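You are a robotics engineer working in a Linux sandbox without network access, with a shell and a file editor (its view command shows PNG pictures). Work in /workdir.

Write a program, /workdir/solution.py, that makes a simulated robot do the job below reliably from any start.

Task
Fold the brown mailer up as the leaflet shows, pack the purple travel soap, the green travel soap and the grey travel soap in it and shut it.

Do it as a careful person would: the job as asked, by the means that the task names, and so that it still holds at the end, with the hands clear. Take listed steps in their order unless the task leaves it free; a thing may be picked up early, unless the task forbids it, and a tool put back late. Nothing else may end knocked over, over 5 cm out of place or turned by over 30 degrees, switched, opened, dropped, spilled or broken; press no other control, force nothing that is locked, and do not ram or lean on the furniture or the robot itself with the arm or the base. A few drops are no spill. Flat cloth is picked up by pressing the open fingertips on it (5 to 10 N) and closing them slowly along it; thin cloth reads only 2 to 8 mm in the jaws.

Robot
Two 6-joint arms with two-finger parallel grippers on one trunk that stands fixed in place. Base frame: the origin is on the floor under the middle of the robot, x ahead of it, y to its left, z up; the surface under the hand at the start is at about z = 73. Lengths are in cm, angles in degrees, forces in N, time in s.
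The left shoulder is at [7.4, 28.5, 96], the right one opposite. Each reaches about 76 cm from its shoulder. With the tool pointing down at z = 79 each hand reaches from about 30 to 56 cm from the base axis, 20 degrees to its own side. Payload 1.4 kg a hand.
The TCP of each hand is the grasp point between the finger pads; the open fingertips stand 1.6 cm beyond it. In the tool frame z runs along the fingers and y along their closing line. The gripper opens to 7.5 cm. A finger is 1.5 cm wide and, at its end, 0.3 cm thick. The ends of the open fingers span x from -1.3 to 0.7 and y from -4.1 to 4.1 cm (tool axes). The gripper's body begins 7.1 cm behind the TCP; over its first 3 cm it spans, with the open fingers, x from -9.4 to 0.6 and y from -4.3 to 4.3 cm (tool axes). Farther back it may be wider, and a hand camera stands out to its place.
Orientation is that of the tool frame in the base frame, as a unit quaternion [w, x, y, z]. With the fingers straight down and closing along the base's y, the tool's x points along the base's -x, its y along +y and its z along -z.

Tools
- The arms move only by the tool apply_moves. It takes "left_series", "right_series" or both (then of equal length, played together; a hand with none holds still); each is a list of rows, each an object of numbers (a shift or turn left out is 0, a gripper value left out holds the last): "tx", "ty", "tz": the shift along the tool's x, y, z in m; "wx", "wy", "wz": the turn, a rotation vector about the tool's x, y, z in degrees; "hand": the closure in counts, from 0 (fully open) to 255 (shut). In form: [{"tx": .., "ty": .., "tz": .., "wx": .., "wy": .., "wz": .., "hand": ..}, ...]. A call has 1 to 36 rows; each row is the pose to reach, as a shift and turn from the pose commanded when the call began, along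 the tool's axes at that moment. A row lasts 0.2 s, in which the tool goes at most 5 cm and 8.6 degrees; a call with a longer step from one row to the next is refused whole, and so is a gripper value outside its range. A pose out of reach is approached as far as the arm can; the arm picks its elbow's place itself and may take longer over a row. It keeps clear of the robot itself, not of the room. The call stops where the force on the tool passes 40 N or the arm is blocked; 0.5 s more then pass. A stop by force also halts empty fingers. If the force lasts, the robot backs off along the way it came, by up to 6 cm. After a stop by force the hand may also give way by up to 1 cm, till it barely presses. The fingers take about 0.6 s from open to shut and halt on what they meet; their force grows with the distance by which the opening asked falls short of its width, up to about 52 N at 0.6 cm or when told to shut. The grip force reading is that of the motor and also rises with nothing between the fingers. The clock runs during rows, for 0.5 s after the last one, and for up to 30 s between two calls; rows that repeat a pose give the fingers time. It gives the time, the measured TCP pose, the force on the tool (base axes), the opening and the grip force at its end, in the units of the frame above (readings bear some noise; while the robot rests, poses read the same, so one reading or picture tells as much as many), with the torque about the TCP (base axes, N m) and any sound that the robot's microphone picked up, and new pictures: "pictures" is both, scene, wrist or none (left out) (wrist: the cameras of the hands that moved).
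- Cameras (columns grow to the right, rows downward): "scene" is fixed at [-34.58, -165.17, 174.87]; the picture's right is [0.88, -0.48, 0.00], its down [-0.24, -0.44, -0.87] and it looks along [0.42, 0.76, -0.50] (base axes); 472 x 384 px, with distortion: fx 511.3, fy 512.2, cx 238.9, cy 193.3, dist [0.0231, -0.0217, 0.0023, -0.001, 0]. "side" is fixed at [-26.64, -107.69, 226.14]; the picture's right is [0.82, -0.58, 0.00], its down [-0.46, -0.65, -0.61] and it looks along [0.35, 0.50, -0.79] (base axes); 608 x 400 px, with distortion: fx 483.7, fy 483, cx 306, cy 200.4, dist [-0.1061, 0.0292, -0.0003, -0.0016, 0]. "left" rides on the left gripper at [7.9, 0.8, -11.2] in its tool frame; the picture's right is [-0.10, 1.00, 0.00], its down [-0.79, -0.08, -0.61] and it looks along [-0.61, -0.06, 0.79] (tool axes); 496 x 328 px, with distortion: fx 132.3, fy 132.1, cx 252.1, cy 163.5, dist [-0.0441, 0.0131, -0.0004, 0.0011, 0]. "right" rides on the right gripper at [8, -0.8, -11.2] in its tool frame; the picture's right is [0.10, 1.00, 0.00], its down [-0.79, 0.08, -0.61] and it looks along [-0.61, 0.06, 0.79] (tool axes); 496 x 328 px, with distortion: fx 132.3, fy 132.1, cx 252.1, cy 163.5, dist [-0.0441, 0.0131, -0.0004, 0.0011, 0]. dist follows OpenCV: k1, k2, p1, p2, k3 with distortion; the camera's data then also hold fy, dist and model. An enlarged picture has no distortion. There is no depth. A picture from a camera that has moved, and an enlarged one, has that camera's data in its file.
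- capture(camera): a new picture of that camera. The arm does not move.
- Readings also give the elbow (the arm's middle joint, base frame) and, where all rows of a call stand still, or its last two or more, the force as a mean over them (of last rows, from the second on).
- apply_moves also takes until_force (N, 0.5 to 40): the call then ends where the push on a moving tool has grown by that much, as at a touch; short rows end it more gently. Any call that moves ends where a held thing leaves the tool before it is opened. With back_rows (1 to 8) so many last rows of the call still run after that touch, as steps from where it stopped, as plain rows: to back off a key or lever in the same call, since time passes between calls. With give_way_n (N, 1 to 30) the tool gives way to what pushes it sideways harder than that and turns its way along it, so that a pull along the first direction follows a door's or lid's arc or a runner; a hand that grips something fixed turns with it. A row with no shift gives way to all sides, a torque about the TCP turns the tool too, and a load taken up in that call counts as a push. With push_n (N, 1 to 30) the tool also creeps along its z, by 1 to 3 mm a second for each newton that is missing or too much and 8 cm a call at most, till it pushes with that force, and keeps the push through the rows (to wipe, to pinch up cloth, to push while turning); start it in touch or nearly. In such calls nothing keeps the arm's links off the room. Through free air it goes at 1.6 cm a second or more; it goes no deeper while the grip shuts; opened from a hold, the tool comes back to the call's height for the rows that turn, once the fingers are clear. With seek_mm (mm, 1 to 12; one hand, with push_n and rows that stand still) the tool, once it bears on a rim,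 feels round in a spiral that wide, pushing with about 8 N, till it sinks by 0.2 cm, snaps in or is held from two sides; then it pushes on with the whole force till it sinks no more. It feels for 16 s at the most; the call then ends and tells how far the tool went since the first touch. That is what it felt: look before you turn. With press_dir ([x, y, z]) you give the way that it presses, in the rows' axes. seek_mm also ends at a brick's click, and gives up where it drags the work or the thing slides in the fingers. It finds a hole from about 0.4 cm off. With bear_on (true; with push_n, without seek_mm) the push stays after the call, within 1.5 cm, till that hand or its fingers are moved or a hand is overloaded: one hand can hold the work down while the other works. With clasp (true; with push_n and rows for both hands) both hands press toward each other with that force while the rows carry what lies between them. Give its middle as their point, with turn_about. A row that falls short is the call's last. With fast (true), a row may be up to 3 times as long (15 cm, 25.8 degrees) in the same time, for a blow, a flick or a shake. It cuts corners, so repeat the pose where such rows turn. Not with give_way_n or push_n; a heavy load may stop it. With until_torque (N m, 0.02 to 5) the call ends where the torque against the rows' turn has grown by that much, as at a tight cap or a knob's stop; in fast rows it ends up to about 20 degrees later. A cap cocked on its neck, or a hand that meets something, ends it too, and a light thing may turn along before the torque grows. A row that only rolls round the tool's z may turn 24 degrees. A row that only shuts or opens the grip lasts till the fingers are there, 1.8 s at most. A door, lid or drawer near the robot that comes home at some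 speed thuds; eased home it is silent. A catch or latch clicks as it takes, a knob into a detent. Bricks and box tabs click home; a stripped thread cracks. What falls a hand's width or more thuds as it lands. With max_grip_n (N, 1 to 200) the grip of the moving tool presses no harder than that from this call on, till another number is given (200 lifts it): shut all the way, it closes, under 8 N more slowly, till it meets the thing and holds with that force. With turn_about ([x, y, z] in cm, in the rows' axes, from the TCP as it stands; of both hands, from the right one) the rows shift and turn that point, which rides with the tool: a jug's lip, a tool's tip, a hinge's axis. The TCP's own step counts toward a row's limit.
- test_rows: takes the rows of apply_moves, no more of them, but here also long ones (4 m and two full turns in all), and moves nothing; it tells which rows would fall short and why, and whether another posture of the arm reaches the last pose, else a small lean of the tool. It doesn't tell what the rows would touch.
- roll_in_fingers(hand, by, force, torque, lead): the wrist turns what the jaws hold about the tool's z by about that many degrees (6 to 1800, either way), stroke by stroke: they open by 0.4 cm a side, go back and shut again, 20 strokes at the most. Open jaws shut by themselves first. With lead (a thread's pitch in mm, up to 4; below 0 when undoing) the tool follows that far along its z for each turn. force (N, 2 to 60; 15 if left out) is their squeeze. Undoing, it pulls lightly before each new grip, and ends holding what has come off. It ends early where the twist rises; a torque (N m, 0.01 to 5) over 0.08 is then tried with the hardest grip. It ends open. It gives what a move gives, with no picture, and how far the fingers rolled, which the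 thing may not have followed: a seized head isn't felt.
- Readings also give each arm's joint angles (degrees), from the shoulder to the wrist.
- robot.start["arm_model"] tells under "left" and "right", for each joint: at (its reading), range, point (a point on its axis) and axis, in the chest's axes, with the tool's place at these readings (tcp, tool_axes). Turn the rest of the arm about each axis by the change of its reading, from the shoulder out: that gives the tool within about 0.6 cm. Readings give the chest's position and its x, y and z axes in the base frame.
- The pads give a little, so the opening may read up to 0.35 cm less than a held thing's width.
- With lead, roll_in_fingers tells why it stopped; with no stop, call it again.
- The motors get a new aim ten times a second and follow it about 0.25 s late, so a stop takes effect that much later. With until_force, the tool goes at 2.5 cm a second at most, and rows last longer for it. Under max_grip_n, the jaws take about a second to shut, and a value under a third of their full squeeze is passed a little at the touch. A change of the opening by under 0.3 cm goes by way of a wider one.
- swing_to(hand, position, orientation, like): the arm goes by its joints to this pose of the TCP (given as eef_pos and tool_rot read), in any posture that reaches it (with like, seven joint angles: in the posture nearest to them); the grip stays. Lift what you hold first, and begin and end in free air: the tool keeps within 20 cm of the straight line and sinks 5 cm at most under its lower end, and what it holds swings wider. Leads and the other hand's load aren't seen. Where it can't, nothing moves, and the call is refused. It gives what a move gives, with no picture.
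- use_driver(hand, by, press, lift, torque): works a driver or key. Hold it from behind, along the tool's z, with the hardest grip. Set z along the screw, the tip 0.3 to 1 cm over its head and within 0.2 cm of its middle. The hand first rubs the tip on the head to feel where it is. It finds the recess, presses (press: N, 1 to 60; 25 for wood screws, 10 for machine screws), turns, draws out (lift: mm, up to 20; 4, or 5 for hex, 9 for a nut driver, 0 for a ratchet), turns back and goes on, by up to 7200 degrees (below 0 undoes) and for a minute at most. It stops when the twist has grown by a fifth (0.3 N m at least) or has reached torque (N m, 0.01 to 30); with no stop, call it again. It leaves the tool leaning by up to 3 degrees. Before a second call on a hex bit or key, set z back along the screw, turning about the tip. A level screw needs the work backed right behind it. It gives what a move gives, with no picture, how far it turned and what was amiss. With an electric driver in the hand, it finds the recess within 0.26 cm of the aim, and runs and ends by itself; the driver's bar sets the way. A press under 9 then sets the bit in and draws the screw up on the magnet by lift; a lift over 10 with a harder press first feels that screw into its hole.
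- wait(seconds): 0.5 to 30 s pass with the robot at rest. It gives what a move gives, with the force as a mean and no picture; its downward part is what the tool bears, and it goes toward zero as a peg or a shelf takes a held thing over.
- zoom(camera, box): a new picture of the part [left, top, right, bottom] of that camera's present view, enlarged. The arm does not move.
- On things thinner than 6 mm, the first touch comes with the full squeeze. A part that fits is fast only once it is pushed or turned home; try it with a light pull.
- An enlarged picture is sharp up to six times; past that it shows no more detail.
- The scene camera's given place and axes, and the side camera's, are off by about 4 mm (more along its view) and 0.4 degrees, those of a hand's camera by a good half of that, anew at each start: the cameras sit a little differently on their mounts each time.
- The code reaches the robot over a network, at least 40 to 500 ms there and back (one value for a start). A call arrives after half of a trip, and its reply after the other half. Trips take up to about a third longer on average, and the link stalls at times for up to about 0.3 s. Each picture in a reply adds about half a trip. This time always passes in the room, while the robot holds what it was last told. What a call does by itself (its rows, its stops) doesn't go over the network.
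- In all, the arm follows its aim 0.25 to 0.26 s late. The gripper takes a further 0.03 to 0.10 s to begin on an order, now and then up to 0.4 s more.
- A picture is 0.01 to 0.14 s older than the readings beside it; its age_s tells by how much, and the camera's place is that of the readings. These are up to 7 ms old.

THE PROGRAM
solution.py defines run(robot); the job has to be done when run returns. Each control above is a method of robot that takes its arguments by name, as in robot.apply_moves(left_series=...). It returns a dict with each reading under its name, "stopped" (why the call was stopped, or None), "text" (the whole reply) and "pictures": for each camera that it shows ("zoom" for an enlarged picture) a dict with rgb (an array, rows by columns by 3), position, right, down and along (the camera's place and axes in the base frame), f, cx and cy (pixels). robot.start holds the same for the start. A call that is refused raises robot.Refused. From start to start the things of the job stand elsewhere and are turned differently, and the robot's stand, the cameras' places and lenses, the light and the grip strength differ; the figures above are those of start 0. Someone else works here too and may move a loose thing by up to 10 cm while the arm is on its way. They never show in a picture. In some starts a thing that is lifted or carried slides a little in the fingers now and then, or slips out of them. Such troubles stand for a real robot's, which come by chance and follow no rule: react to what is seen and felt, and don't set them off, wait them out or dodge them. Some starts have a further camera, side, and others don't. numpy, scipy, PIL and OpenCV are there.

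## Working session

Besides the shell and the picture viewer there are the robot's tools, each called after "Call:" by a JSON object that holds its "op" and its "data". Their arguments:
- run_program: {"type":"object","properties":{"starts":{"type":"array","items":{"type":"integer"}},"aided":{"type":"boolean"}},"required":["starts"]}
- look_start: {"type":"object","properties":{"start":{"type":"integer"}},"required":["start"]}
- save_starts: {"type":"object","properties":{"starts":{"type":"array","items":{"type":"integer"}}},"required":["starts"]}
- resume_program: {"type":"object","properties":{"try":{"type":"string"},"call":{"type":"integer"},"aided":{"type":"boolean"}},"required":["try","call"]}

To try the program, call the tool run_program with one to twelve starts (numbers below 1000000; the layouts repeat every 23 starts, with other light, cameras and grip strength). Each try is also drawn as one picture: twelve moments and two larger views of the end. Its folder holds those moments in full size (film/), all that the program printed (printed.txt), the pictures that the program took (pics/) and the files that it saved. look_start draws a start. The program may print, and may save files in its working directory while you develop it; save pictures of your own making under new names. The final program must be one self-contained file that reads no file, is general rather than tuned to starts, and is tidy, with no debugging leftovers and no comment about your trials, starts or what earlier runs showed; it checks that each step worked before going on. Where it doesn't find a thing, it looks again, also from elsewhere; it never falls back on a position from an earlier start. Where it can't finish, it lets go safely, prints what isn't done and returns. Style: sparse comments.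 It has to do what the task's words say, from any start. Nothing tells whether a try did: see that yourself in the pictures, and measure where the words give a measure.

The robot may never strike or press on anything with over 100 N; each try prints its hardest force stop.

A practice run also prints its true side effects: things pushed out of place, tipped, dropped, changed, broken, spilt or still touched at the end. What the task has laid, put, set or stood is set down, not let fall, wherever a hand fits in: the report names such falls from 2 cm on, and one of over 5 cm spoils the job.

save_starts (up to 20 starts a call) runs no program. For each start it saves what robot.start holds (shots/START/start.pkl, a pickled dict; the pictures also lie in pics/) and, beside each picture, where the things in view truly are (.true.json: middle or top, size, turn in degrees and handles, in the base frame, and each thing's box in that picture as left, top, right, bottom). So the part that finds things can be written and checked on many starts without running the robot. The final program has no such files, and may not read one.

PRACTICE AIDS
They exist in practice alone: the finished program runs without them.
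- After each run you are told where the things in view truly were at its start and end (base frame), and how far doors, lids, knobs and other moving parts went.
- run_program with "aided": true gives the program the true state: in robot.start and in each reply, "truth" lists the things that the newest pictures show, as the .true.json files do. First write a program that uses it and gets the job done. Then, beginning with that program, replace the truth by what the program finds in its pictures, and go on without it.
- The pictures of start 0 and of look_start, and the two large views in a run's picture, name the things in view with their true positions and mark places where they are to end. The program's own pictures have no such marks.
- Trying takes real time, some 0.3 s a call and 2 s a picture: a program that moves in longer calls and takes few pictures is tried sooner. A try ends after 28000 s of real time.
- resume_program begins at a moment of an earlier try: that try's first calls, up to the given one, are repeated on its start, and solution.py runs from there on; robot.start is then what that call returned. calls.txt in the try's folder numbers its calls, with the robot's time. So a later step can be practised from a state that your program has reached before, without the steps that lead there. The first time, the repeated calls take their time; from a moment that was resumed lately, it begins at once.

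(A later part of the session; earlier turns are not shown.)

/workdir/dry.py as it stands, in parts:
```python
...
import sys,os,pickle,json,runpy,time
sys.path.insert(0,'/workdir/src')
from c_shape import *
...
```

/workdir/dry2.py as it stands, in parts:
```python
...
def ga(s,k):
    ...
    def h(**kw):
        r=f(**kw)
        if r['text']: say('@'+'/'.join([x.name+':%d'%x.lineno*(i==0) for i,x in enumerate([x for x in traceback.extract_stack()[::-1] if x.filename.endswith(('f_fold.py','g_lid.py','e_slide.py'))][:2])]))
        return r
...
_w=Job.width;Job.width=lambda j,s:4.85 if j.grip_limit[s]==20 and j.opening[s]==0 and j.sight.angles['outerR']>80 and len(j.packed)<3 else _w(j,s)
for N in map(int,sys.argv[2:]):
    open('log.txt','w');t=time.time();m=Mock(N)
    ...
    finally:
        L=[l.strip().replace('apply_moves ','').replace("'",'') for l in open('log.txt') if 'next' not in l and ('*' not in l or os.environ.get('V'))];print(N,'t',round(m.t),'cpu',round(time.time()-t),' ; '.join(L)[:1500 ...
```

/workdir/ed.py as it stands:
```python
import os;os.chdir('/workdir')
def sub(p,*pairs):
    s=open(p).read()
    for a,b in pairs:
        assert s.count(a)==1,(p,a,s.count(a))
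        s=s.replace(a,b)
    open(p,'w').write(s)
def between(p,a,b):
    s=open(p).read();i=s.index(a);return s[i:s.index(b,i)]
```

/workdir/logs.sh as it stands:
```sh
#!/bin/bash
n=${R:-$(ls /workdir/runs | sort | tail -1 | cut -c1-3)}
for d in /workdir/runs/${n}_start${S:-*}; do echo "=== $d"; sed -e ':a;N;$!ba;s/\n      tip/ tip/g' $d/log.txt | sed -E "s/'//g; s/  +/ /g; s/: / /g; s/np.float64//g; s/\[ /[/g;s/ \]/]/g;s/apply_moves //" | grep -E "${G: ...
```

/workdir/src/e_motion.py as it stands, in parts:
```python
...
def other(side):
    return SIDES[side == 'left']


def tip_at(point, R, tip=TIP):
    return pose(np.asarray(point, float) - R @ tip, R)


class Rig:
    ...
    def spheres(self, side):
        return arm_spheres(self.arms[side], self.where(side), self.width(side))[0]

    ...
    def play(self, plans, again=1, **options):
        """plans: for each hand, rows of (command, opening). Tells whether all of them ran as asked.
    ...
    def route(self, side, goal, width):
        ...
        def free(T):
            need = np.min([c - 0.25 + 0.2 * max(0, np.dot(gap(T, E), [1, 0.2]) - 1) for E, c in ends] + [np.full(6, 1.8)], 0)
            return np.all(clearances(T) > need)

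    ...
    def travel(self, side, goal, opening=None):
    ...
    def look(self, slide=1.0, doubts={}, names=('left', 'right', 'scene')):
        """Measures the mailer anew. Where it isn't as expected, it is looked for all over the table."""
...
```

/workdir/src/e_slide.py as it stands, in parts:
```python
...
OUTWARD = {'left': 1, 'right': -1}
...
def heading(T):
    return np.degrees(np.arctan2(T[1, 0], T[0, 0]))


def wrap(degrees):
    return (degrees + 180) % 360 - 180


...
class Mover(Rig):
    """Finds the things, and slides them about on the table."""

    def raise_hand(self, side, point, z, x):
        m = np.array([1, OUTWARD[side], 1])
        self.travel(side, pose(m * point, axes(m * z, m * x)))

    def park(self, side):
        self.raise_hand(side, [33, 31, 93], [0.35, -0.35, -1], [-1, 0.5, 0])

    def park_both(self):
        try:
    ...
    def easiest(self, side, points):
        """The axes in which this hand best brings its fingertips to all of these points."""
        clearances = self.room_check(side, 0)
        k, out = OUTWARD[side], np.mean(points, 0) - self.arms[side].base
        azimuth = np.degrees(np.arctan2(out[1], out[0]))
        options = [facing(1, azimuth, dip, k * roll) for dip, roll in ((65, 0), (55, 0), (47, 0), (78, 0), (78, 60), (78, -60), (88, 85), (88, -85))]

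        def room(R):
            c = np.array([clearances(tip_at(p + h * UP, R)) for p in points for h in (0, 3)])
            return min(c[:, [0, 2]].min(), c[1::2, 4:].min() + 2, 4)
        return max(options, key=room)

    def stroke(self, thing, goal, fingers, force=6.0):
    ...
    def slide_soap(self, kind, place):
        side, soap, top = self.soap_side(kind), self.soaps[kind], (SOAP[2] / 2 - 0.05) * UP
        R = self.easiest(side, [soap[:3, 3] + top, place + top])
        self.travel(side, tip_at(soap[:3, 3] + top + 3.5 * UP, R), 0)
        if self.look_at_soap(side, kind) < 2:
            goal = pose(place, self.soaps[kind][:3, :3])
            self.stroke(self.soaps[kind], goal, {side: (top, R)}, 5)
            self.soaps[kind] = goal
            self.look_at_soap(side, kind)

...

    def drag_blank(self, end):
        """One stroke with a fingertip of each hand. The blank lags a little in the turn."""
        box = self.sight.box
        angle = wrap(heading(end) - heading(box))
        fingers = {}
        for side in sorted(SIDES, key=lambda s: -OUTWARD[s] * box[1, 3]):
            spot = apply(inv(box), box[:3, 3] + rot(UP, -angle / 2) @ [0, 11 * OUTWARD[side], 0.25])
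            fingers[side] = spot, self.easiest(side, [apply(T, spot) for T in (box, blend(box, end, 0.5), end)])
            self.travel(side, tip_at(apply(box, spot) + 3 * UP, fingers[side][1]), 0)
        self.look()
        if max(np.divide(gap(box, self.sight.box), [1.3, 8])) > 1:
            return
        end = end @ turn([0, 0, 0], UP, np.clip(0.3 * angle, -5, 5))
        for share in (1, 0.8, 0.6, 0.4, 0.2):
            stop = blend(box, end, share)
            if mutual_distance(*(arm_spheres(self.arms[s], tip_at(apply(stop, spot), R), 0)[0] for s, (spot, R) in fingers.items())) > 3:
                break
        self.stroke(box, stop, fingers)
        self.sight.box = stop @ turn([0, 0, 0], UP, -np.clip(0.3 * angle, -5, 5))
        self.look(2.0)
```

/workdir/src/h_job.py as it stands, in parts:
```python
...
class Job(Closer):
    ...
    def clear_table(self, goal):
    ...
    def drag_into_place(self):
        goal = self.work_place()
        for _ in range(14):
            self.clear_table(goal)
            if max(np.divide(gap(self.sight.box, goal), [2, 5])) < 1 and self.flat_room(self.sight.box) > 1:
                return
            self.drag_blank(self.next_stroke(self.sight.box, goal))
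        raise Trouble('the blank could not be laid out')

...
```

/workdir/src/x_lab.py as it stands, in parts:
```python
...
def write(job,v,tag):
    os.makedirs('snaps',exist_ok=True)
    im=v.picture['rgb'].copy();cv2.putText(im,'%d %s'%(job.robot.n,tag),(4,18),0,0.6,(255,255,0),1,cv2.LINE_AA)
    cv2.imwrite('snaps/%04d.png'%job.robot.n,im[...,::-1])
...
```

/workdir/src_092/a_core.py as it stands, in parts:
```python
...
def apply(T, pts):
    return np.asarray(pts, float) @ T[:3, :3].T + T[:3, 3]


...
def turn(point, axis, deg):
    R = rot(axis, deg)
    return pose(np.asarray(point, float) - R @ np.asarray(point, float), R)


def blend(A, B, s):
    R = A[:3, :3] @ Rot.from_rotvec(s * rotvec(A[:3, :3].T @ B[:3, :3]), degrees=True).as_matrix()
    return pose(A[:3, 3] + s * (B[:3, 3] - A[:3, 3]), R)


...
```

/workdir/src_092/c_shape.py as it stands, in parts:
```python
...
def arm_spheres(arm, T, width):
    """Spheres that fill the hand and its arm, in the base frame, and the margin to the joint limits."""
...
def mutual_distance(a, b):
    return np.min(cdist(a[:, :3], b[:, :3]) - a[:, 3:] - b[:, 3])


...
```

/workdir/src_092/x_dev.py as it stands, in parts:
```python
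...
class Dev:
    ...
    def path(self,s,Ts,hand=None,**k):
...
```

```bash
cd /workdir; cat > /tmp/e.py <<'E'
import sys;sys.path.insert(0,'/workdir')
from ed import *
sub('src/e_slide.py',(between('src/e_slide.py','    def drag_blank','        self.look()\n'),'''    def drag_blank(self, end):
        """One stroke with a fingertip of each hand. The blank lags in the turn, so the hands go that much farther."""
        box = self.sight.box
        angle = wrap(heading(end) - heading(box))
        fingers, starts = {}, {}
        for side in SIDES:
            spot = apply(inv(box), box[:3, 3] + rot(UP, -angle / 2) @ [0, 11 * OUTWARD[side], 0.25])
            fingers[side] = spot, self.easiest(side, [apply(T, spot) for T in (box, blend(box, end, 0.5), end)])
            starts[side] = tip_at(apply(box, spot) + 3 * UP, fingers[side][1])
        room = {s: mutual_distance(arm_spheres(self.arms[s], starts[s], 0)[0], self.spheres(other(s))) for s in SIDES}
        first = max(SIDES, key=room.get)
        if room[first] < 4:
            self.park(other(first))
        for side in (first, other(first)):
            self.travel(side, starts[side], 0)
'''),("        end = end @ turn([0, 0, 0], UP, np.clip(0.3 * angle, -5, 5))\n","""        beyond_end = np.clip(1.2 * angle, -self.lag, self.lag)
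        end = end @ turn([0, 0, 0], UP, beyond_end)
"""),("        self.sight.box = stop @ turn([0, 0, 0], UP, -np.clip(0.3 * angle, -5, 5))\n        self.look(2.0)\n","""        self.sight.box = stop @ turn([0, 0, 0], UP, -beyond_end)
        self.look(2.5)
        self.lag = np.clip(0.85 * abs(wrap(heading(stop) - heading(self.sight.box))), 5, 14)
"""),('''    """Finds the things, and slides them about on the table."""
''','''    """Finds the things, and slides them about on the table."""
    lag = 7.0
'''))
sub('src/h_job.py',("""        for _ in range(14):
            self.clear_table(goal)
            if max(np.divide(gap(self.sight.box, goal), [2, 5])) < 1 and""","""        for strokes in range(12):
            self.clear_table(goal)
            if max(np.divide(gap(self.sight.box, goal), [2, 5])) < max(1, strokes / 4) and"""))
E
python3 /tmp/e.py; cat dry.py; (timeout 550 python3 dry2.py end 0 1 2 3 4 5 6 7 8 9 10 11 > /tmp/d1.txt 2>&1 &  timeout 550 python3 dry2.py end 12 13 14 15 16 17 18 19 20 21 22 > /tmp/d2.txt 2>&1; wait); cut -c1-420 /tmp/d1.txt /tmp/d2.txt
```

```text
"""Dry run of solution.py on an ideal kinematic robot without pictures."""
import sys,os,pickle,json,runpy,time
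sys.path.insert(0,'/workdir/src')
from c_shape import *
GHOST=[]
_pressing=Arm.pressing
def ghost(s,T,p,f,m=MOST_GIVE):
    GHOST.append((T,_pressing(s,T,p,f,m)));return T
class Mock:
    class Refused(Exception): pass
    def __init__(s,n):
        s.start=pickle.load(open(f'/workdir/shots/{n}/start.pkl','rb'))
        s.start['truth']=json.load(open(f'/workdir/shots/{n}/pics/000_scene.true.json'))['things']
        s.T={k:read_pose(s.start,k) for k in SIDES};s.w={k:7.5 for k in SIDES};s.t=0;s.A={k:Arm(s.start,k) for k in SIDES}
    def reply(s):
        r=dict(stopped=None,text='',t=round(s.t,1),pictures={})
        for k in SIDES:
            x,y,z,w=Rot.from_matrix(s.T[k][:3,:3]).as_quat()
            r.update({k+'_eef_pos':s.T[k][:3,3].copy(),k+'_tool_rot':[w,x,y,z],k+'_gripper_width':s.w[k],k+'_ft_force':[0,0,0],k+'_grip_force':0,k+'_joint angles':[0]*7})
        return r
    def apply_moves(s,**kw):
        txt='';n=max(len(kw.get(k+'_series') or []) for k in SIDES);near=99;body={k:99 for k in SIDES}
        for i in range(n-1,-1,-2):
            S=[]
            for k in SIDES:
                r=(kw.get(k+'_series') or [None]*n)[i]
                T=s.T[k] if r is None else s.T[k]@pose(100*np.array([r['tx'],r['ty'],r['tz']]),Rot.from_rotvec([r['wx'],r['wy'],r['wz']],degrees=True).as_matrix())
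                for A,B in GHOST[::-1][:60]:
                    if max(gap(A,T))<0.01: T=B;break
                S.append(arm_spheres(s.A[k],T,s.w[k])[0])
                if r is not None: body[k]=min(body[k],block_distance(S[-1][:-3],np.array([-10,-40,80.5]),np.array([15.5,40,86.5])).min())
            near=min(near,mutual_distance(*S))
        if near<3: txt+='NEAR %.1f '%near
        for k in SIDES:
            if body[k]<3.2: txt+='BODY %s %.1f '%(k[0],body[k])
        for k in SIDES:
            rows=kw.get(k+'_series')
            if not rows: continue
            assert len(rows)<=36;T0=last=s.T[k];low=99
            for r in rows:
                T=T0@pose(100*np.array([r['tx'],r['ty'],r['tz']]),Rot.from_rotvec([r['wx'],r['wy'],r['wz']],degrees=True).as_matrix())
                d,a=gap(last,T);assert d<=5 and a<=8.6,(d,a);last=T
                q,m,_=s.A[k].solve(T)
                if m<low: low,ql=m,q
            if low<3: txt+='MARGIN %s %.1f'%(k[0],low)
            s.T[k]=T;s.w[k]=round(7.5*(1-r['hand']/255),2);n=len(rows)
        s.t+=.5+.2*n;r=s.reply();r['text']=txt;return r
    def swing_to(s,**k): return s.reply()
    def wait(s,seconds): s.t+=seconds;return s.reply()
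    def capture(s,camera): return dict(stopped=None,text='',pictures={camera:s.start['pictures'][camera]})
    def zoom(s,camera,box):
        p=dict(s.start['pictures'][camera]);p['rgb']=p['rgb']*0
        if camera in SIDES:
            D=s.T[camera]@inv(read_pose(s.start,camera));p['position']=apply(D,p['position'])
            for k in ('right','down','along'): p[k]=D[:3,:3]@p[k]
        return dict(stopped=None,text='',pictures={'zoom':p})
if __name__=='__main__':
    os.system('rm -rf /tmp/dry;mkdir -p /tmp/dry');os.chdir('/tmp/dry');os.environ['DRY']='1'
    Arm.pressing=lambda s,T,p,f,m=0:T
    m=Mock(int(sys.argv[1]));import x_lab;x_lab.MOCK=m;t=time.time()
    try: runpy.run_path('/workdir/solution.py')['run'](m)
    finally: os.system("grep -v '^#' log.txt | grep -E '!|==|TROU' | cut -c1-200 | tail -30");print('robot time',round(m.t),'cpu',round(time.time()-t))
0 t 599 cpu 21 AT [37.  2.] ; PRY (2.7, 0.17, 10) ; ! 28 NEAR 2.8 ; @pry:46/lift_front ; ! 29 NEAR 2.5 ; @pry:47/lift_front ; ! 37 NEAR 2.6 ; @press:114/bend ; ! 38 NEAR 2.1 ; @press:114/bend ; ! 39 NEAR 1.8 ; @press:114/bend ; ! 40 NEAR 1.8 ; @press:114/bend ; ! 42 NEAR 1.8 ; @press:114/bend ; ! 44 NEAR 2.1 ; @lift_front:82 ; ! 45 NEAR 2.7 ; @lift_front:83 ; AT [37.  2.] ; ! 75 BODY r 3.0 ; @lead:92/hold ; ! 77 BODY
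1 t 599 cpu 21 AT [37.  2.] ; PRY (2.7, 0.17, 10) ; ! 28 NEAR 2.8 ; @pry:46/lift_front ; ! 29 NEAR 2.5 ; @pry:47/lift_front ; ! 37 NEAR 2.7 ; @press:114/bend ; ! 38 NEAR 2.1 ; @press:114/bend ; ! 39 NEAR 1.8 ; @press:114/bend ; ! 40 NEAR 1.8 ; @press:114/bend ; ! 42 NEAR 1.8 ; @press:114/bend ; ! 44 NEAR 2.1 ; @lift_front:82 ; ! 45 NEAR 2.7 ; @lift_front:83 ; AT [37.  2.] ; ! 75 BODY r 3.0 ; @lead:92/hold ; ! 77 BODY
2 t 616 cpu 21 AT [45.  6.] ; PRY (5, 0.6, 10) ; AT [45.  6.] ; ! 98 NEAR 2.6 ; @press:114/bend ; ! 99 NEAR 1.7 ; @press:114/bend ; ! 100 NEAR 1.5 ; @press:114/bend ; ! 101 NEAR 0.9 ; @press:114/bend ; ! 102 NEAR 0.8 ; @press:114/bend ; ! 103 NEAR 1.5 ; @press:114/bend ; ! 105 NEAR 2.2 ; @press:114/bend ; ! 296 MARGIN r 1.0 ; @crease_tuck:145 ; ! 297 MARGIN r 1.0 ; @crease_tuck:148 ; DONE 313 616.5
3 t 612 cpu 21 AT [43.  6.] ; PRY (2.7, 0.6, 10) ; AT [43.  6.] ; ! 93 NEAR 2.5 ; @press:114/bend ; ! 94 NEAR 1.6 ; @press:114/bend ; ! 95 NEAR 1.4 ; @press:114/bend ; ! 96 NEAR 0.7 ; @press:114/bend ; ! 97 NEAR 0.8 ; @press:114/bend ; ! 98 NEAR 1.6 ; @press:114/bend ; ! 100 NEAR 2.2 ; @press:114/bend ; ! 291 MARGIN r 1.0 ; @crease_tuck:145 ; ! 292 MARGIN r 1.0 ; @crease_tuck:148 ; DONE 308 611.8
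4 t 609 cpu 22 AT [43.  6.] ; PRY (2.7, 0.6, 10) ; AT [43.  6.] ; ! 98 NEAR 2.5 ; @press:114/bend ; ! 99 NEAR 1.6 ; @press:114/bend ; ! 100 NEAR 1.4 ; @press:114/bend ; ! 101 NEAR 0.7 ; @press:114/bend ; ! 102 NEAR 0.8 ; @press:114/bend ; ! 103 NEAR 1.6 ; @press:114/bend ; ! 105 NEAR 2.2 ; @press:114/bend ; ! 296 MARGIN r 1.0 ; @crease_tuck:145 ; ! 297 MARGIN r 1.0 ; @crease_tuck:148 ; DONE 313 609.1
5 t 631 cpu 21 AT [43.  6.] ; PRY (2.7, 0.6, 10) ; AT [43.  6.] ; ! 99 NEAR 2.5 ; @press:114/bend ; ! 100 NEAR 1.6 ; @press:114/bend ; ! 101 NEAR 1.4 ; @press:114/bend ; ! 102 NEAR 0.7 ; @press:114/bend ; ! 103 NEAR 0.8 ; @press:114/bend ; ! 104 NEAR 1.6 ; @press:114/bend ; ! 106 NEAR 2.2 ; @press:114/bend ; ! 302 MARGIN r 1.0 ; @crease_tuck:145 ; ! 303 MARGIN r 1.0 ; @crease_tuck:148 ; DONE 319 631.5
6 t 641 cpu 22 ! 21 BODY l 3.0 ; @play:132/stroke ; ! 22 BODY l 3.0 BODY r 2.4 ; @play:132/stroke ; ! 23 BODY r 2.9 ; @play:132/stroke ; AT [40.  4.] ; PRY (2.7, 0.45, 10) ; ! 45 BODY r 3.2 ; @press:114/bend ; ! 46 BODY r 3.1 ; @press:114/bend ; ! 47 BODY r 3.1 ; @press:114/bend ; ! 48 BODY r 3.0 ; @press:114/bend ; ! 49 BODY r 2.9 ; @press:114/bend ; AT [40.  4.] ; ! 91 NEAR 2.9 ; @press:114/bend ; ! 102 NEAR 2.5 ; 
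7 t 602 cpu 21 ! 18 BODY r 2.5 ; @play:132/stroke ; AT [37.  2.] ; PRY (2.7, 0.17, 10) ; ! 28 NEAR 2.8 ; @pry:46/lift_front ; ! 29 NEAR 2.5 ; @pry:47/lift_front ; ! 37 NEAR 2.6 ; @press:114/bend ; ! 38 NEAR 2.1 ; @press:114/bend ; ! 39 NEAR 1.8 ; @press:114/bend ; ! 40 NEAR 1.8 ; @press:114/bend ; ! 42 NEAR 1.8 ; @press:114/bend ; ! 44 NEAR 2.1 ; @lift_front:82 ; ! 45 NEAR 2.7 ; @lift_front:83 ; AT [37.  2.] ; ! 75 B
8 t 603 cpu 23 AT [43.  6.] ; PRY (2.7, 0.6, 10) ; AT [43.  6.] ; ! 89 NEAR 2.5 ; @press:114/bend ; ! 90 NEAR 1.6 ; @press:114/bend ; ! 91 NEAR 1.4 ; @press:114/bend ; ! 92 NEAR 0.7 ; @press:114/bend ; ! 93 NEAR 0.8 ; @press:114/bend ; ! 94 NEAR 1.6 ; @press:114/bend ; ! 96 NEAR 2.2 ; @press:114/bend ; ! 292 MARGIN r 1.0 ; @crease_tuck:145 ; ! 293 MARGIN r 1.0 ; @crease_tuck:148 ; DONE 309 602.7
9 t 618 cpu 24 AT [43.  6.] ; PRY (2.7, 0.6, 10) ; AT [43.  6.] ; ! 98 NEAR 2.5 ; @press:114/bend ; ! 99 NEAR 1.6 ; @press:114/bend ; ! 100 NEAR 1.4 ; @press:114/bend ; ! 101 NEAR 0.7 ; @press:114/bend ; ! 102 NEAR 0.8 ; @press:114/bend ; ! 103 NEAR 1.6 ; @press:114/bend ; ! 105 NEAR 2.2 ; @press:114/bend ; ! 296 MARGIN r 1.0 ; @crease_tuck:145 ; ! 297 MARGIN r 1.0 ; @crease_tuck:148 ; DONE 313 618.3
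10 t 615 cpu 23 AT [43.  6.] ; PRY (2.7, 0.6, 10) ; AT [43.  6.] ; ! 98 NEAR 2.5 ; @press:114/bend ; ! 99 NEAR 1.6 ; @press:114/bend ; ! 100 NEAR 1.4 ; @press:114/bend ; ! 101 NEAR 0.7 ; @press:114/bend ; ! 102 NEAR 0.8 ; @press:114/bend ; ! 103 NEAR 1.6 ; @press:114/bend ; ! 105 NEAR 2.2 ; @press:114/bend ; ! 301 MARGIN r 1.0 ; @crease_tuck:145 ; ! 302 MARGIN r 1.0 ; @crease_tuck:148 ; DONE 318 614.8
11 t 630 cpu 23 ! 22 BODY r 2.4 ; @play:132/stroke ; ! 23 BODY r 2.9 ; @play:132/stroke ; AT [43.  6.] ; PRY (2.7, 0.6, 10) ; AT [43.  6.] ; ! 102 NEAR 2.5 ; @press:114/bend ; ! 103 NEAR 1.6 ; @press:114/bend ; ! 104 NEAR 1.4 ; @press:114/bend ; ! 105 NEAR 0.7 ; @press:114/bend ; ! 106 NEAR 0.8 ; @press:114/bend ; ! 107 NEAR 1.6 ; @press:114/bend ; ! 109 NEAR 2.2 ; @press:114/bend ; ! 225 BODY l 2.2 ; @pick:32/pack ;
12 t 613 cpu 24 ! 17 BODY l 2.6 ; @play:132/stroke ; ! 18 BODY l 2.6 ; @play:132/stroke ; AT [39.  4.] ; PRY (2.7, 0.3, 10) ; ! 45 NEAR 2.3 ; @press:114/bend ; AT [39.  4.] ; ! 99 NEAR 2.5 ; @press:114/bend ; ! 100 NEAR 1.7 ; @press:114/bend ; ! 101 NEAR 1.2 ; @press:114/bend ; ! 102 NEAR 0.4 ; @press:114/bend ; ! 103 NEAR 0.9 ; @press:114/bend ; ! 104 NEAR 1.8 ; @press:114/bend ; ! 106 NEAR 2.6 ; @press:114/bend ; !
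13 t 614 cpu 21 ! 7 BODY l 3.2 ; @play:132/stroke ; ! 8 BODY l 3.2 ; @play:132/stroke ; AT [43.  6.] ; PRY (2.7, 0.6, 10) ; AT [43.  6.] ; ! 97 NEAR 2.5 ; @press:114/bend ; ! 98 NEAR 1.6 ; @press:114/bend ; ! 99 NEAR 1.4 ; @press:114/bend ; ! 100 NEAR 0.7 ; @press:114/bend ; ! 101 NEAR 0.8 ; @press:114/bend ; ! 102 NEAR 1.6 ; @press:114/bend ; ! 104 NEAR 2.2 ; @press:114/bend ; ! 295 MARGIN r 1.0 ; @crease_tuck:145 ;
14 t 616 cpu 22 AT [45.  6.] ; PRY (5, 0.6, 10) ; AT [45.  6.] ; ! 98 NEAR 2.6 ; @press:114/bend ; ! 99 NEAR 1.7 ; @press:114/bend ; ! 100 NEAR 1.5 ; @press:114/bend ; ! 101 NEAR 0.9 ; @press:114/bend ; ! 102 NEAR 0.8 ; @press:114/bend ; ! 103 NEAR 1.5 ; @press:114/bend ; ! 105 NEAR 2.2 ; @press:114/bend ; ! 296 MARGIN r 1.0 ; @crease_tuck:145 ; ! 297 MARGIN r 1.0 ; @crease_tuck:148 ; DONE 313 615.7
15 t 599 cpu 21 AT [43.  6.] ; PRY (2.7, 0.6, 10) ; AT [43.  6.] ; ! 93 NEAR 2.5 ; @press:114/bend ; ! 94 NEAR 1.6 ; @press:114/bend ; ! 95 NEAR 1.4 ; @press:114/bend ; ! 96 NEAR 0.7 ; @press:114/bend ; ! 97 NEAR 0.8 ; @press:114/bend ; ! 98 NEAR 1.6 ; @press:114/bend ; ! 100 NEAR 2.2 ; @press:114/bend ; ! 291 MARGIN r 1.0 ; @crease_tuck:145 ; ! 292 MARGIN r 1.0 ; @crease_tuck:148 ; DONE 308 598.8
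16 t 617 cpu 21 ! 16 BODY l 0.5 ; @drag_blank:232 ; ! 17 BODY l -0.0 ; @play:132/stroke ; ! 18 BODY l -0.0 ; @play:132/stroke ; ! 22 BODY l 3.1 ; @play:132/stroke ; ! 23 BODY l 3.1 ; @play:132/stroke ; AT [39.  4.] ; PRY (2.7, 0.3, 10) ; ! 45 NEAR 2.3 ; @press:114/bend ; AT [39.  4.] ; ! 99 NEAR 2.5 ; @press:114/bend ; ! 100 NEAR 1.7 ; @press:114/bend ; ! 101 NEAR 1.2 ; @press:114/bend ; ! 102 NEAR 0.4 ; @press:114/b
17 t 607 cpu 19 AT [43.  6.] ; PRY (2.7, 0.6, 10) ; AT [43.  6.] ; ! 93 NEAR 2.5 ; @press:114/bend ; ! 94 NEAR 1.6 ; @press:114/bend ; ! 95 NEAR 1.4 ; @press:114/bend ; ! 96 NEAR 0.7 ; @press:114/bend ; ! 97 NEAR 0.8 ; @press:114/bend ; ! 98 NEAR 1.6 ; @press:114/bend ; ! 100 NEAR 2.2 ; @press:114/bend ; ! 291 MARGIN r 1.0 ; @crease_tuck:145 ; ! 292 MARGIN r 1.0 ; @crease_tuck:148 ; DONE 308 606.8
18 t 613 cpu 22 AT [44.  6.] ; PRY (5, 0.6, 10) ; AT [44.  6.] ; ! 98 NEAR 2.6 ; @press:114/bend ; ! 99 NEAR 1.6 ; @press:114/bend ; ! 100 NEAR 1.4 ; @press:114/bend ; ! 101 NEAR 0.8 ; @press:114/bend ; ! 102 NEAR 0.8 ; @press:114/bend ; ! 103 NEAR 1.6 ; @press:114/bend ; ! 105 NEAR 2.2 ; @press:114/bend ; ! 296 MARGIN r 1.0 ; @crease_tuck:145 ; ! 297 MARGIN r 1.0 ; @crease_tuck:148 ; DONE 313 613.5
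19 t 621 cpu 25 AT [45.  6.] ; PRY (5, 0.6, 10) ; AT [45.  6.] ; ! 99 NEAR 2.6 ; @press:114/bend ; ! 100 NEAR 1.7 ; @press:114/bend ; ! 101 NEAR 1.5 ; @press:114/bend ; ! 102 NEAR 0.9 ; @press:114/bend ; ! 103 NEAR 0.8 ; @press:114/bend ; ! 104 NEAR 1.5 ; @press:114/bend ; ! 106 NEAR 2.2 ; @press:114/bend ; ! 297 MARGIN r 1.0 ; @crease_tuck:145 ; ! 298 MARGIN r 1.0 ; @crease_tuck:148 ; DONE 314 620.8
20 t 607 cpu 20 AT [43.  6.] ; PRY (2.7, 0.6, 10) ; AT [43.  6.] ; ! 93 NEAR 2.5 ; @press:114/bend ; ! 94 NEAR 1.6 ; @press:114/bend ; ! 95 NEAR 1.4 ; @press:114/bend ; ! 96 NEAR 0.7 ; @press:114/bend ; ! 97 NEAR 0.8 ; @press:114/bend ; ! 98 NEAR 1.6 ; @press:114/bend ; ! 100 NEAR 2.2 ; @press:114/bend ; ! 291 MARGIN r 1.0 ; @crease_tuck:145 ; ! 292 MARGIN r 1.0 ; @crease_tuck:148 ; DONE 308 606.8
21 t 646 cpu 25 AT [43.  6.] ; PRY (2.7, 0.6, 10) ; AT [43.  6.] ; ! 107 NEAR 2.5 ; @press:114/bend ; ! 108 NEAR 1.6 ; @press:114/bend ; ! 109 NEAR 1.4 ; @press:114/bend ; ! 110 NEAR 0.7 ; @press:114/bend ; ! 111 NEAR 0.8 ; @press:114/bend ; ! 112 NEAR 1.6 ; @press:114/bend ; ! 114 NEAR 2.2 ; @press:114/bend ; ! 305 MARGIN r 1.0 ; @crease_tuck:145 ; ! 306 MARGIN r 1.0 ; @crease_tuck:148 ; DONE 322 646.2
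22 t 603 cpu 20 AT [43.  6.] ; PRY (2.7, 0.6, 10) ; AT [43.  6.] ; ! 93 NEAR 2.5 ; @press:114/bend ; ! 94 NEAR 1.6 ; @press:114/bend ; ! 95 NEAR 1.4 ; @press:114/bend ; ! 96 NEAR 0.7 ; @press:114/bend ; ! 97 NEAR 0.8 ; @press:114/bend ; ! 98 NEAR 1.6 ; @press:114/bend ; ! 100 NEAR 2.2 ; @press:114/bend ; ! 291 MARGIN r 1.0 ; @crease_tuck:145 ; ! 292 MARGIN r 1.0 ; @crease_tuck:148 ; DONE 308 602.6
```

```bash
cd /workdir; cat > /tmp/e.py <<'E'
import sys;sys.path.insert(0,'/workdir')
from ed import *
sub('src/e_slide.py',("brings its fingertips to all of these points.","brings its fingertips to all of these points, and the room that it has then."),
("        return max(options, key=room)\n","        return max(((R, room(R)) for R in options), key=lambda option: option[1])\n"),
("        R = self.easiest(side, [soap[:3, 3] + top, place + top])","        R, _ = self.easiest(side, [soap[:3, 3] + top, place + top])"),
("""            spot = apply(inv(box), box[:3, 3] + rot(UP, -angle / 2) @ [0, 11 * OUTWARD[side], 0.25])
            fingers[side] = spot, self.easiest(side, [apply(T, spot) for T in (box, blend(box, end, 0.5), end)])
            starts[side] = tip_at(apply(box, spot) + 3 * UP, fingers[side][1])
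""","""            spots = [box[:3, :3].T @ rot(UP, OUTWARD[side] * bearing - angle / 2) @ [11, 0, 0.25] for bearing in (90, 70, 50)]
            spot, R, _ = max(((spot, *self.easiest(side, [apply(blend(box, end, u), spot) for u in (0, 0.5, 1.15)])) for spot in spots),
                             key=lambda option: min(option[2], 3.3))
            fingers[side], starts[side] = (spot, R), tip_at(apply(box, spot) + 3 * UP, R)
"""))
sub('src/e_motion.py',("[np.full(6, 1.8)]","[[1.8, 1.8, 3, 3, 1.8, 1.8]]"))
s=open('dry2.py').read()
s=s.replace("print(N,'t',round(m.t),'cpu',round(time.time()-t),' ; '.join(L)[:1500])","print(N,'t',round(m.t),'cpu',round(time.time()-t),squash(L))")
s=s.replace("for N in map(int,sys.argv[2:]):","""def squash(L):
    out={};last=[]
    for l in L:
        if l.startswith('!'): last=re.findall(r'(NEAR|BODY .|MARGIN .) (-?[\\d.]+)',l)
        elif l.startswith('@'):
            for k,v in last: key=l+' '+k;out[key]=min(out.get(key,99),float(v))
        else: out[l]=''
    return '; '.join('%s %s'%kv for kv in out.items() if kv[1]=='' or kv[1]<float(os.environ.get('LIM',2.6)) and 'crease_tuck' not in kv[0])
for N in map(int,sys.argv[2:]):""")
s=s.replace("[:2])]))","[:int(os.environ.get('DEPTH',3))])]))")
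open('dry2.py','w').write(s)
E
python3 /tmp/e.py; (python3 dry2.py ears_left 0 6 7 11 > /tmp/d1.txt 2>&1 &  python3 dry2.py ears_left 12 13 16 21 > /tmp/d2.txt 2>&1; wait); cut -c1-520 /tmp/d1.txt /tmp/d2.txt; cat > solution.py <<'E'
import sys
sys.path.insert(0,'/workdir/src')
from x_lab import *
def run(robot):
    LOUD.update(keep=True,stop=True)
    play(robot,until='ears_left',loud=['start_front'])
E
```

```text
0 t 222 cpu 8 AT [37.  2.] ; PRY (2.7, 0.17, 10) ; @pry:47/lift_front NEAR 2.5; @press:114/bend/lift_front NEAR 1.8; @lift_front:82 NEAR 2.1; @press:114/bend/bend_front NEAR 0.4
6 t 250 cpu 10 AT [40.  4.] ; PRY (2.7, 0.45, 10) ; @press:114/bend/bend_front NEAR 0.4
7 t 213 cpu 7 AT [37.  2.] ; PRY (2.7, 0.17, 10) ; @pry:47/lift_front NEAR 2.5; @press:114/bend/lift_front NEAR 1.8; @lift_front:82 NEAR 2.1; @press:114/bend/bend_front NEAR 0.4
11 t 247 cpu 9 AT [43.  6.] ; PRY (2.7, 0.6, 10) ; @press:114/bend/bend_front NEAR 0.7
12 t 231 cpu 10 AT [39.  4.] ; PRY (2.7, 0.3, 10) ; @press:114/bend/lift_front NEAR 2.3; @press:114/bend/bend_front NEAR 0.4
13 t 224 cpu 8 AT [43.  6.] ; PRY (2.7, 0.6, 10) ; @press:114/bend/bend_front NEAR 0.7
16 t 230 cpu 10 AT [39.  4.] ; PRY (2.7, 0.3, 10) ; @press:114/bend/lift_front NEAR 2.3; @press:114/bend/bend_front NEAR 0.4
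21 t 258 cpu 11 AT [43.  6.] ; PRY (2.7, 0.6, 10) ; @press:114/bend/bend_front NEAR 0.7
```

Call:
{"op": "run_program", "data": {"starts": [0], "aided": true}}

```text
start 0: the program ran to its end; ended at 335 s after 171 calls; force stops 0; side effects: none; picture: runs/097_start0/film.png
truly, at the start (base frame, cm): brown mailer middle [37.0, -14.1, 73.1], turned -120.0 degrees; travel soap middle [26.4, 22.5, 73.9], turned 124.0 degrees; brown mailer inside top [37.3, -14.3, 73.3], turned -120.0 degrees; travel soap middle [52.2, 17.6, 73.9], turned -81.0 degrees; travel soap middle [30.6, -50.7, 73.9], turned 1.0 degrees; brown mailer left front ear middle [35.5, 1.1, 73.1], turned to -0.0 degrees (shut 90.0, open 0.0); brown mailer front wall middle [29.2, -9.5, 73.1], turned to -0.0 degrees (shut 90.0, open 0.0); brown mailer right outer wall middle [29.9, -26.1, 73.1], turned to -0.0 degrees (shut 90.0, open 0.0); brown mailer right wall top middle [27.9, -29.6, 73.1], turned to 0.0 degrees (shut 90.0, open 0.0); brown mailer left outer wall middle [44.0, -2.0, 73.1], turned to -0.0 degrees (shut 90.0, open 0.0); brown mailer right front ear middle [23.0, -20.3, 73.1], turned to -0.0 degrees (shut 90.0, open 0.0); brown mailer right back ear middle [38.4, -29.2, 73.1], turned to 0.0 degrees (shut 90.0, open 0.0); brown mailer right inner wall middle [25.9, -33.0, 73.1], turned to 0.0 degrees (shut 90.0, open 0.0); brown mailer left wall top middle [46.0, 1.5, 73.1], turned to 0.0 degrees (shut 90.0, open 0.0); brown mailer left inner wall middle [48.0, 4.9, 73.1], turned to 0.0 degrees (shut 90.0, open 0.0); brown mailer back wall middle [44.8, -18.6, 73.1], turned to -0.0 degrees (shut 90.0, open 0.0)
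truly, at the end (base frame, cm): brown mailer middle [36.1, 1.3, 73.1], turned -170.0 degrees; travel soap middle [36.3, 46.9, 73.9], turned 124.0 degrees; brown mailer inside top [36.2, 0.9, 73.3], turned -170.0 degrees; travel soap middle [53.2, 31.6, 73.9], turned -81.0 degrees; travel soap middle [30.6, -50.7, 73.9], turned 1.0 degrees; brown mailer lid middle [37.6, -7.5, 85.1], turned to -14.4 degrees (shut 90.0, open 0.0); brown mailer back wall middle [37.1, -4.7, 76.8], turned to 79.7 degrees (shut 90.0, open 0.0); brown mailer front wall middle [35.1, 6.9, 76.8], turned to 84.7 degrees (shut 90.0, open 0.0); brown mailer right lid wing middle [25.9, -9.5, 85.0], turned to 0.1 degrees (shut 90.0, open 0.0); brown mailer tuck flap middle [38.2, -11.0, 92.8], turned to -1.3 degrees (shut 90.0, open 0.0); brown mailer right back ear middle [24.9, -6.8, 76.6], turned to -1.1 degrees (shut 90.0, open 0.0); brown mailer left lid wing middle [49.3, -5.4, 85.0], turned to 0.4 degrees (shut 90.0, open 0.0); brown mailer right front ear middle [22.9, 4.9, 76.6], turned to -1.2 degrees (shut 90.0, open 0.0); brown mailer left back ear middle [49.3, -2.5, 76.6], turned to -1.1 degrees (shut 90.0, open 0.0); brown mailer left front ear middle [47.3, 9.1, 76.6], turned to -1.2 degrees (shut 90.0, open 0.0); brown mailer right outer wall middle [22.3, -1.1, 73.2], turned to 0.0 degrees (shut 90.0, open 0.0)
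truly, parts that move: brown mailer left front ear turns from 90 (shut) to 0 (open) degrees: -0 at the start, -14.9 to 0.3 on the way, -1.2 at the end; brown mailer front wall turns from 90 (shut) to 0 (open) degrees: -0 at the start, -0 to 142.3 on the way, 84.7 at the end; brown mailer right outer wall turns from 90 (shut) to 0 (open) degrees: -0 at the start, -0 to 0.6 on the way, 0 at the end; brown mailer right wall top turns from 90 (shut) to 0 (open) degrees: 0 at the start, -0.1 to 0 on the way, -0.1 at the end; brown mailer left outer wall turns from 90 (shut) to 0 (open) degrees: -0 at the start, -0 to 0.6 on the way, 0 at the end; brown mailer right front ear turns from 90 (shut) to 0 (open) degrees: -0 at the start, -14.9 to 0.1 on the way, -1.2 at the end; brown mailer right back ear turns from 90 (shut) to 0 (open) degrees: 0 at the start, -13.6 to 0.1 on the way, -1.1 at the end; brown mailer right inner wall turns from 90 (shut) to 0 (open) degrees: 0 at the start, 0 to 0 on the way, -0 at the end
```

Call:
{"op": "run_program", "data": {"starts": [12], "aided": true}}

```text
start 12: the program ran to its end; ended at 356 s after 176 calls; force stops 0; side effects: none; picture: runs/098_start12/film.png
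truly, at the start (base frame, cm): brown mailer middle [31.4, -3.3, 73.1], turned -85.0 degrees; travel soap middle [35.5, 29.4, 73.9], turned -77.0 degrees; brown mailer inside top [31.8, -3.3, 73.3], turned -85.0 degrees; travel soap middle [56.3, 36.0, 73.9], turned -108.0 degrees; travel soap middle [31.0, -41.8, 73.9], turned 31.0 degrees; brown mailer left inner wall middle [29.6, 18.5, 73.1], turned to 0.0 degrees (shut 90.0, open 0.0); brown mailer left wall top middle [29.9, 14.6, 73.1], turned to 0.0 degrees (shut 90.0, open 0.0); brown mailer left outer wall middle [30.2, 10.6, 73.1], turned to -0.0 degrees (shut 90.0, open 0.0); brown mailer left back ear middle [39.2, 9.8, 73.1], turned to 0.0 degrees (shut 90.0, open 0.0); brown mailer left lid wing middle [48.2, 10.1, 73.1], turned to 0.0 degrees (shut 90.0, open 0.0); brown mailer left front ear middle [21.5, 8.3, 73.1], turned to -0.0 degrees (shut 90.0, open 0.0); brown mailer right front ear middle [23.6, -16.4, 73.1], turned to -0.0 degrees (shut 90.0, open 0.0); brown mailer front wall middle [22.4, -4.1, 73.1], turned to -0.0 degrees (shut 90.0, open 0.0); brown mailer right outer wall middle [32.6, -17.3, 73.1], turned to -0.0 degrees (shut 90.0, open 0.0); brown mailer right wall top middle [32.9, -21.2, 73.1], turned to 0.0 degrees (shut 90.0, open 0.0); brown mailer back wall middle [40.4, -2.5, 73.1], turned to -0.0 degrees (shut 90.0, open 0.0)
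truly, at the end (base frame, cm): brown mailer middle [39.5, 4.3, 73.1], turned -169.0 degrees; travel soap middle [35.9, 46.9, 73.9], turned -76.0 degrees; brown mailer inside top [39.5, 3.9, 73.3], turned -169.0 degrees; travel soap middle [56.3, 36.0, 73.9], turned -108.0 degrees; travel soap middle [31.6, -46.8, 73.9], turned 31.0 degrees; brown mailer lid middle [41.1, -4.1, 85.2], turned to -13.9 degrees (shut 90.0, open 0.0); brown mailer back wall middle [40.6, -1.5, 76.8], turned to 81.4 degrees (shut 90.0, open 0.0); brown mailer front wall middle [38.4, 9.9, 76.8], turned to 85.4 degrees (shut 90.0, open 0.0); brown mailer right lid wing middle [29.4, -6.3, 85.2], turned to 0.2 degrees (shut 90.0, open 0.0); brown mailer right back ear middle [28.5, -4.2, 76.6], turned to -7.9 degrees (shut 90.0, open 0.0); brown mailer right front ear middle [26.2, 7.8, 76.6], turned to -7.7 degrees (shut 90.0, open 0.0); brown mailer tuck flap middle [41.7, -7.3, 93.1], turned to -1.3 degrees (shut 90.0, open 0.0); brown mailer right outer wall middle [25.7, 1.6, 73.2], turned to 0.0 degrees (shut 90.0, open 0.0); brown mailer left lid wing middle [52.8, -1.7, 85.2], turned to 0.3 degrees (shut 90.0, open 0.0); brown mailer right wall top middle [21.8, 0.9, 73.2], turned to -0.0 degrees (shut 90.0, open 0.0); brown mailer left back ear middle [52.8, 0.5, 76.6], turned to -7.9 degrees (shut 90.0, open 0.0)
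truly, parts that move: brown mailer left inner wall turns from 90 (shut) to 0 (open) degrees: 0 at the start, 0 to 0 on the way, -0 at the end; brown mailer left wall top turns from 90 (shut) to 0 (open) degrees: 0 at the start, 0 to 0.6 on the way, 0.2 at the end; brown mailer left outer wall turns from 90 (shut) to 0 (open) degrees: -0 at the start, -0 to 0.6 on the way, 0 at the end; brown mailer left back ear turns from 90 (shut) to 0 (open) degrees: 0 at the start, -19.3 to 0.4 on the way, -7.9 at the end; brown mailer left lid wing turns from 90 (shut) to 0 (open) degrees: 0 at the start, 0 to 0.4 on the way, 0.3 at the end; brown mailer left front ear turns from 90 (shut) to 0 (open) degrees: -0 at the start, -18.9 to 1.5 on the way, -7.7 at the end; brown mailer right front ear turns from 90 (shut) to 0 (open) degrees: -0 at the start, -18.9 to 0.1 on the way, -7.7 at the end; brown mailer front wall turns from 90 (shut) to 0 (open) degrees: -0 at the start, -0 to 143.4 on the way, 85.4 at the end
```

```bash
cd /workdir; for d in $(ls -d runs/*/ | tail -2); do stat -c '%y %n' $d/survey.pkl $d/log.txt; R=${d:5:3} N=45 C=170 ./logs.sh; done
```

```text
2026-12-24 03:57:20.023687844 +0000 runs/097_start0//survey.pkl
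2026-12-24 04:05:23.335014904 +0000 runs/097_start0//log.txt
=== /workdir/runs/097_start0
== next survey 0 t 0.0
# 11 survey ([37.0, -14.1], -120.0, 0) {}
== next lay_out 11 t 15.3
 soap 14 purple off 0.7 [28. 22.2] -55 true ([26.4, 22.5, 73.9], 124.0)
 soap 19 purple off 0.3 [38. 46.7] -56 true ([36.3, 46.9, 73.9], 124.0)
 soap 21 green off 0.2 [53.6 17.3] -80 true ([52.2, 17.6, 73.9], -81.0)
 soap 26 green off 0.7 [54.8 31.4] -80 true ([53.2, 31.6, 73.9], -81.0)
 look 29 [38. -14.2] -121 true ([37.0, -14.1], -120.0) 0.92 front 0/0 back 0/0
 look 36 [36.2 -2.3] -157 true ([35.2, -2.2], -157.0) 0.92 front 0/0 back 0/0
 look 41 [36.2 -2.3] -157 true ([35.2, -2.2], -157.0) 0.93 front 0/0 back 0/0
 look 48 [37.1 0.8] -171 true ([36.0, 0.9], -171.0) 0.91 front 0/0 back 0/0
# 56 lay_out ([36.0, 0.9], -171.0, 0) {}
== next start_front 56 t 107.9
 look 60 [37.1 0.9] -171 true ([36.0, 0.9], -171.0) 0.87 front 0/0 back 0/0
 shut [2.84 -5.78 0.13] [2.83 -12.87 -0.1] 6.89
 shut [2.91 -5.37 0.14] [2.84 -12.86 -0.11] 7.3
 rolled [2.86 -5.27 0.15] [2.77 -12.67 1.14] 7.27
# 77 rolled ([36.0, 1.0], -171.0, 0) {front 10}
# 79 under ([36.0, 1.0], -171.0, 0) {front 10} tip [-8.67 -10.82 -0.03] F [-0. 1.9 -1.] w 5.0
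 14 [-8.4 -10.9 0.9] 0.3 2.6 [2.5 -9.1 0.7]
 28 [-8.3 -10.6 1.8] 0.62 3.5 [2.5 -9.3 0.7]
 41 [-8.2 -10. 3.2] 0.34 4.9 [2.6 -9.4 0.8]
 54 [-8.2 -8.8 4.5] -0.11 5.9 [2.6 -9.4 0.8]
 68 [-8.2 -7.8 5.2] -0.04 6.3 [2.6 -9.5 0.8]
# 87 peak ([36.0, 1.1], -171.0, 0) {front 65}
 look 91 [37.1 0.9] -171 true ([36.0, 1.1], -171.0) 0.79 front 35/35 back 0/0
== next raise_back 94 t 168.7
 look 124 [37.3 1.] -170 true ([36.1, 1.3], -170.0) 0.67 front 28/27 back 80/80
# 128 raise_back ([36.1, 1.3], -170.0, 0) {}
== next raise_front 128 t 248.9
 look 144 [37.3 1.] -170 true ([36.1, 1.3], -170.0) 0.71 front 54/55 back 80/80
 look 167 [37.3 0.9] -170 true ([36.1, 1.3], -170.0) 0.85 front 83/85 back 80/80 ear_fR -6/-1 ear_fL -2/-1
# 171 raise_front ([36.1, 1.3], -170.0, 0) {}
== next ears_left 171 t 331.8
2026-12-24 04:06:50.899910377 +0000 runs/098_start12//survey.pkl
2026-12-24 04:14:00.351036711 +0000 runs/098_start12//log.txt
=== /workdir/runs/098_start12
== next survey 0 t 0.0
# 10 survey ([31.4, -3.3], -85.0, 0) {}
== next lay_out 10 t 15.3
 soap 13 grey off 0.3 [30.4 -42.] 32 true ([31.0, -41.8, 73.9], 31.0)
 soap 17 grey off 0.6 [30.9 -47.] 31 true ([31.6, -46.8, 73.9], 31.0)
 soap 20 purple off 0.2 [35. 29.6] -75 true ([35.5, 29.4, 73.9], -77.0)
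 soap 25 purple off 0.2 [35.2 47.] -75 true ([35.9, 46.9, 73.9], -76.0)
 look 27 [31. -3.2] -85 true ([31.4, -3.3], -85.0) 0.91 front 0/0 back 0/0
 look 37 [35.7 3.5] -135 true ([36.0, 3.3], -135.0) 0.94 front 0/? back 0/0
 look 42 [35.7 3.4] -135 true ([36.0, 3.3], -135.0) 0.92 front 0/0 back 0/0
 look 52 [39.1 3.9] -170 true ([39.5, 3.7], -170.0) 0.93 front 0/0 back 0/0
# 60 lay_out ([39.5, 3.7], -170.0, 0) {}
== next start_front 60 t 116.4
 look 64 [39.3 3.8] -170 true ([39.5, 3.7], -170.0) 0.91 front 0/0 back 0/0
 shut [3.07 -6.01 0.26] [3.12 -12.79 0.01] 6.59
 shut [3.21 -5.24 0.27] [3.18 -12.8 0.02] 7.36
 rolled [3.19 -5.12 0.24] [3.12 -12.59 1.18] 7.33
# 79 rolled ([39.4, 3.9], -170.0, 0) {front 9}
# 81 under ([39.4, 3.9], -170.0, 0) {front 9} tip [-8.87 -11.11 0.09] F [-0.1 3.7 -2.2] w 4.96
 14 [-8.7 -10.9 0.3] 0.82 2.6 [2.9 -8.9 0.9]
 28 [-8.6 -10.6 1.6] 0.8 4.2 [3. -9.3 1.]
 41 [-8.6 -9.8 3.1] 0.37 5.8 [3. -9.4 1.]
 54 [-8.6 -8.7 4.1] 0.03 6.8 [3. -9.4 1.]
 68 [-8.6 -7.5 4.8] -0.11 7.4 [3. -9.5 1.1]
# 89 peak ([39.4, 4.0], -170.0, 0) {front 72}
 look 93 [39.1 4.2] -170 true ([39.4, 4.0], -170.0) 0.80 front 40/39 back 0/0
== next raise_back 96 t 178.8
 look 126 [39.1 4.1] -169 true ([39.4, 4.3], -169.0) 0.56 front 30/30 back 84/82 ear_bR 0/-8 ear_bL 0/-8
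# 133 raise_back ([39.4, 4.3], -169.0, 0) {}
== next raise_front 133 t 262.4
 look 149 [39. 4.2] -169 true ([39.4, 4.3], -169.0) 0.71 front 58/58 back 82/81 ear_bR 0/-8
 look 172 [39.1 4.1] -169 true ([39.5, 4.3], -169.0) 0.85 front 84/85 back 82/81 ear_fR -8/-8 ear_bR -1/-8 ear_fL -7/? ear_bL 0/-8
# 176 raise_front ([39.5, 4.3], -169.0, 0) {}
== next ears_left 176 t 351.5
```

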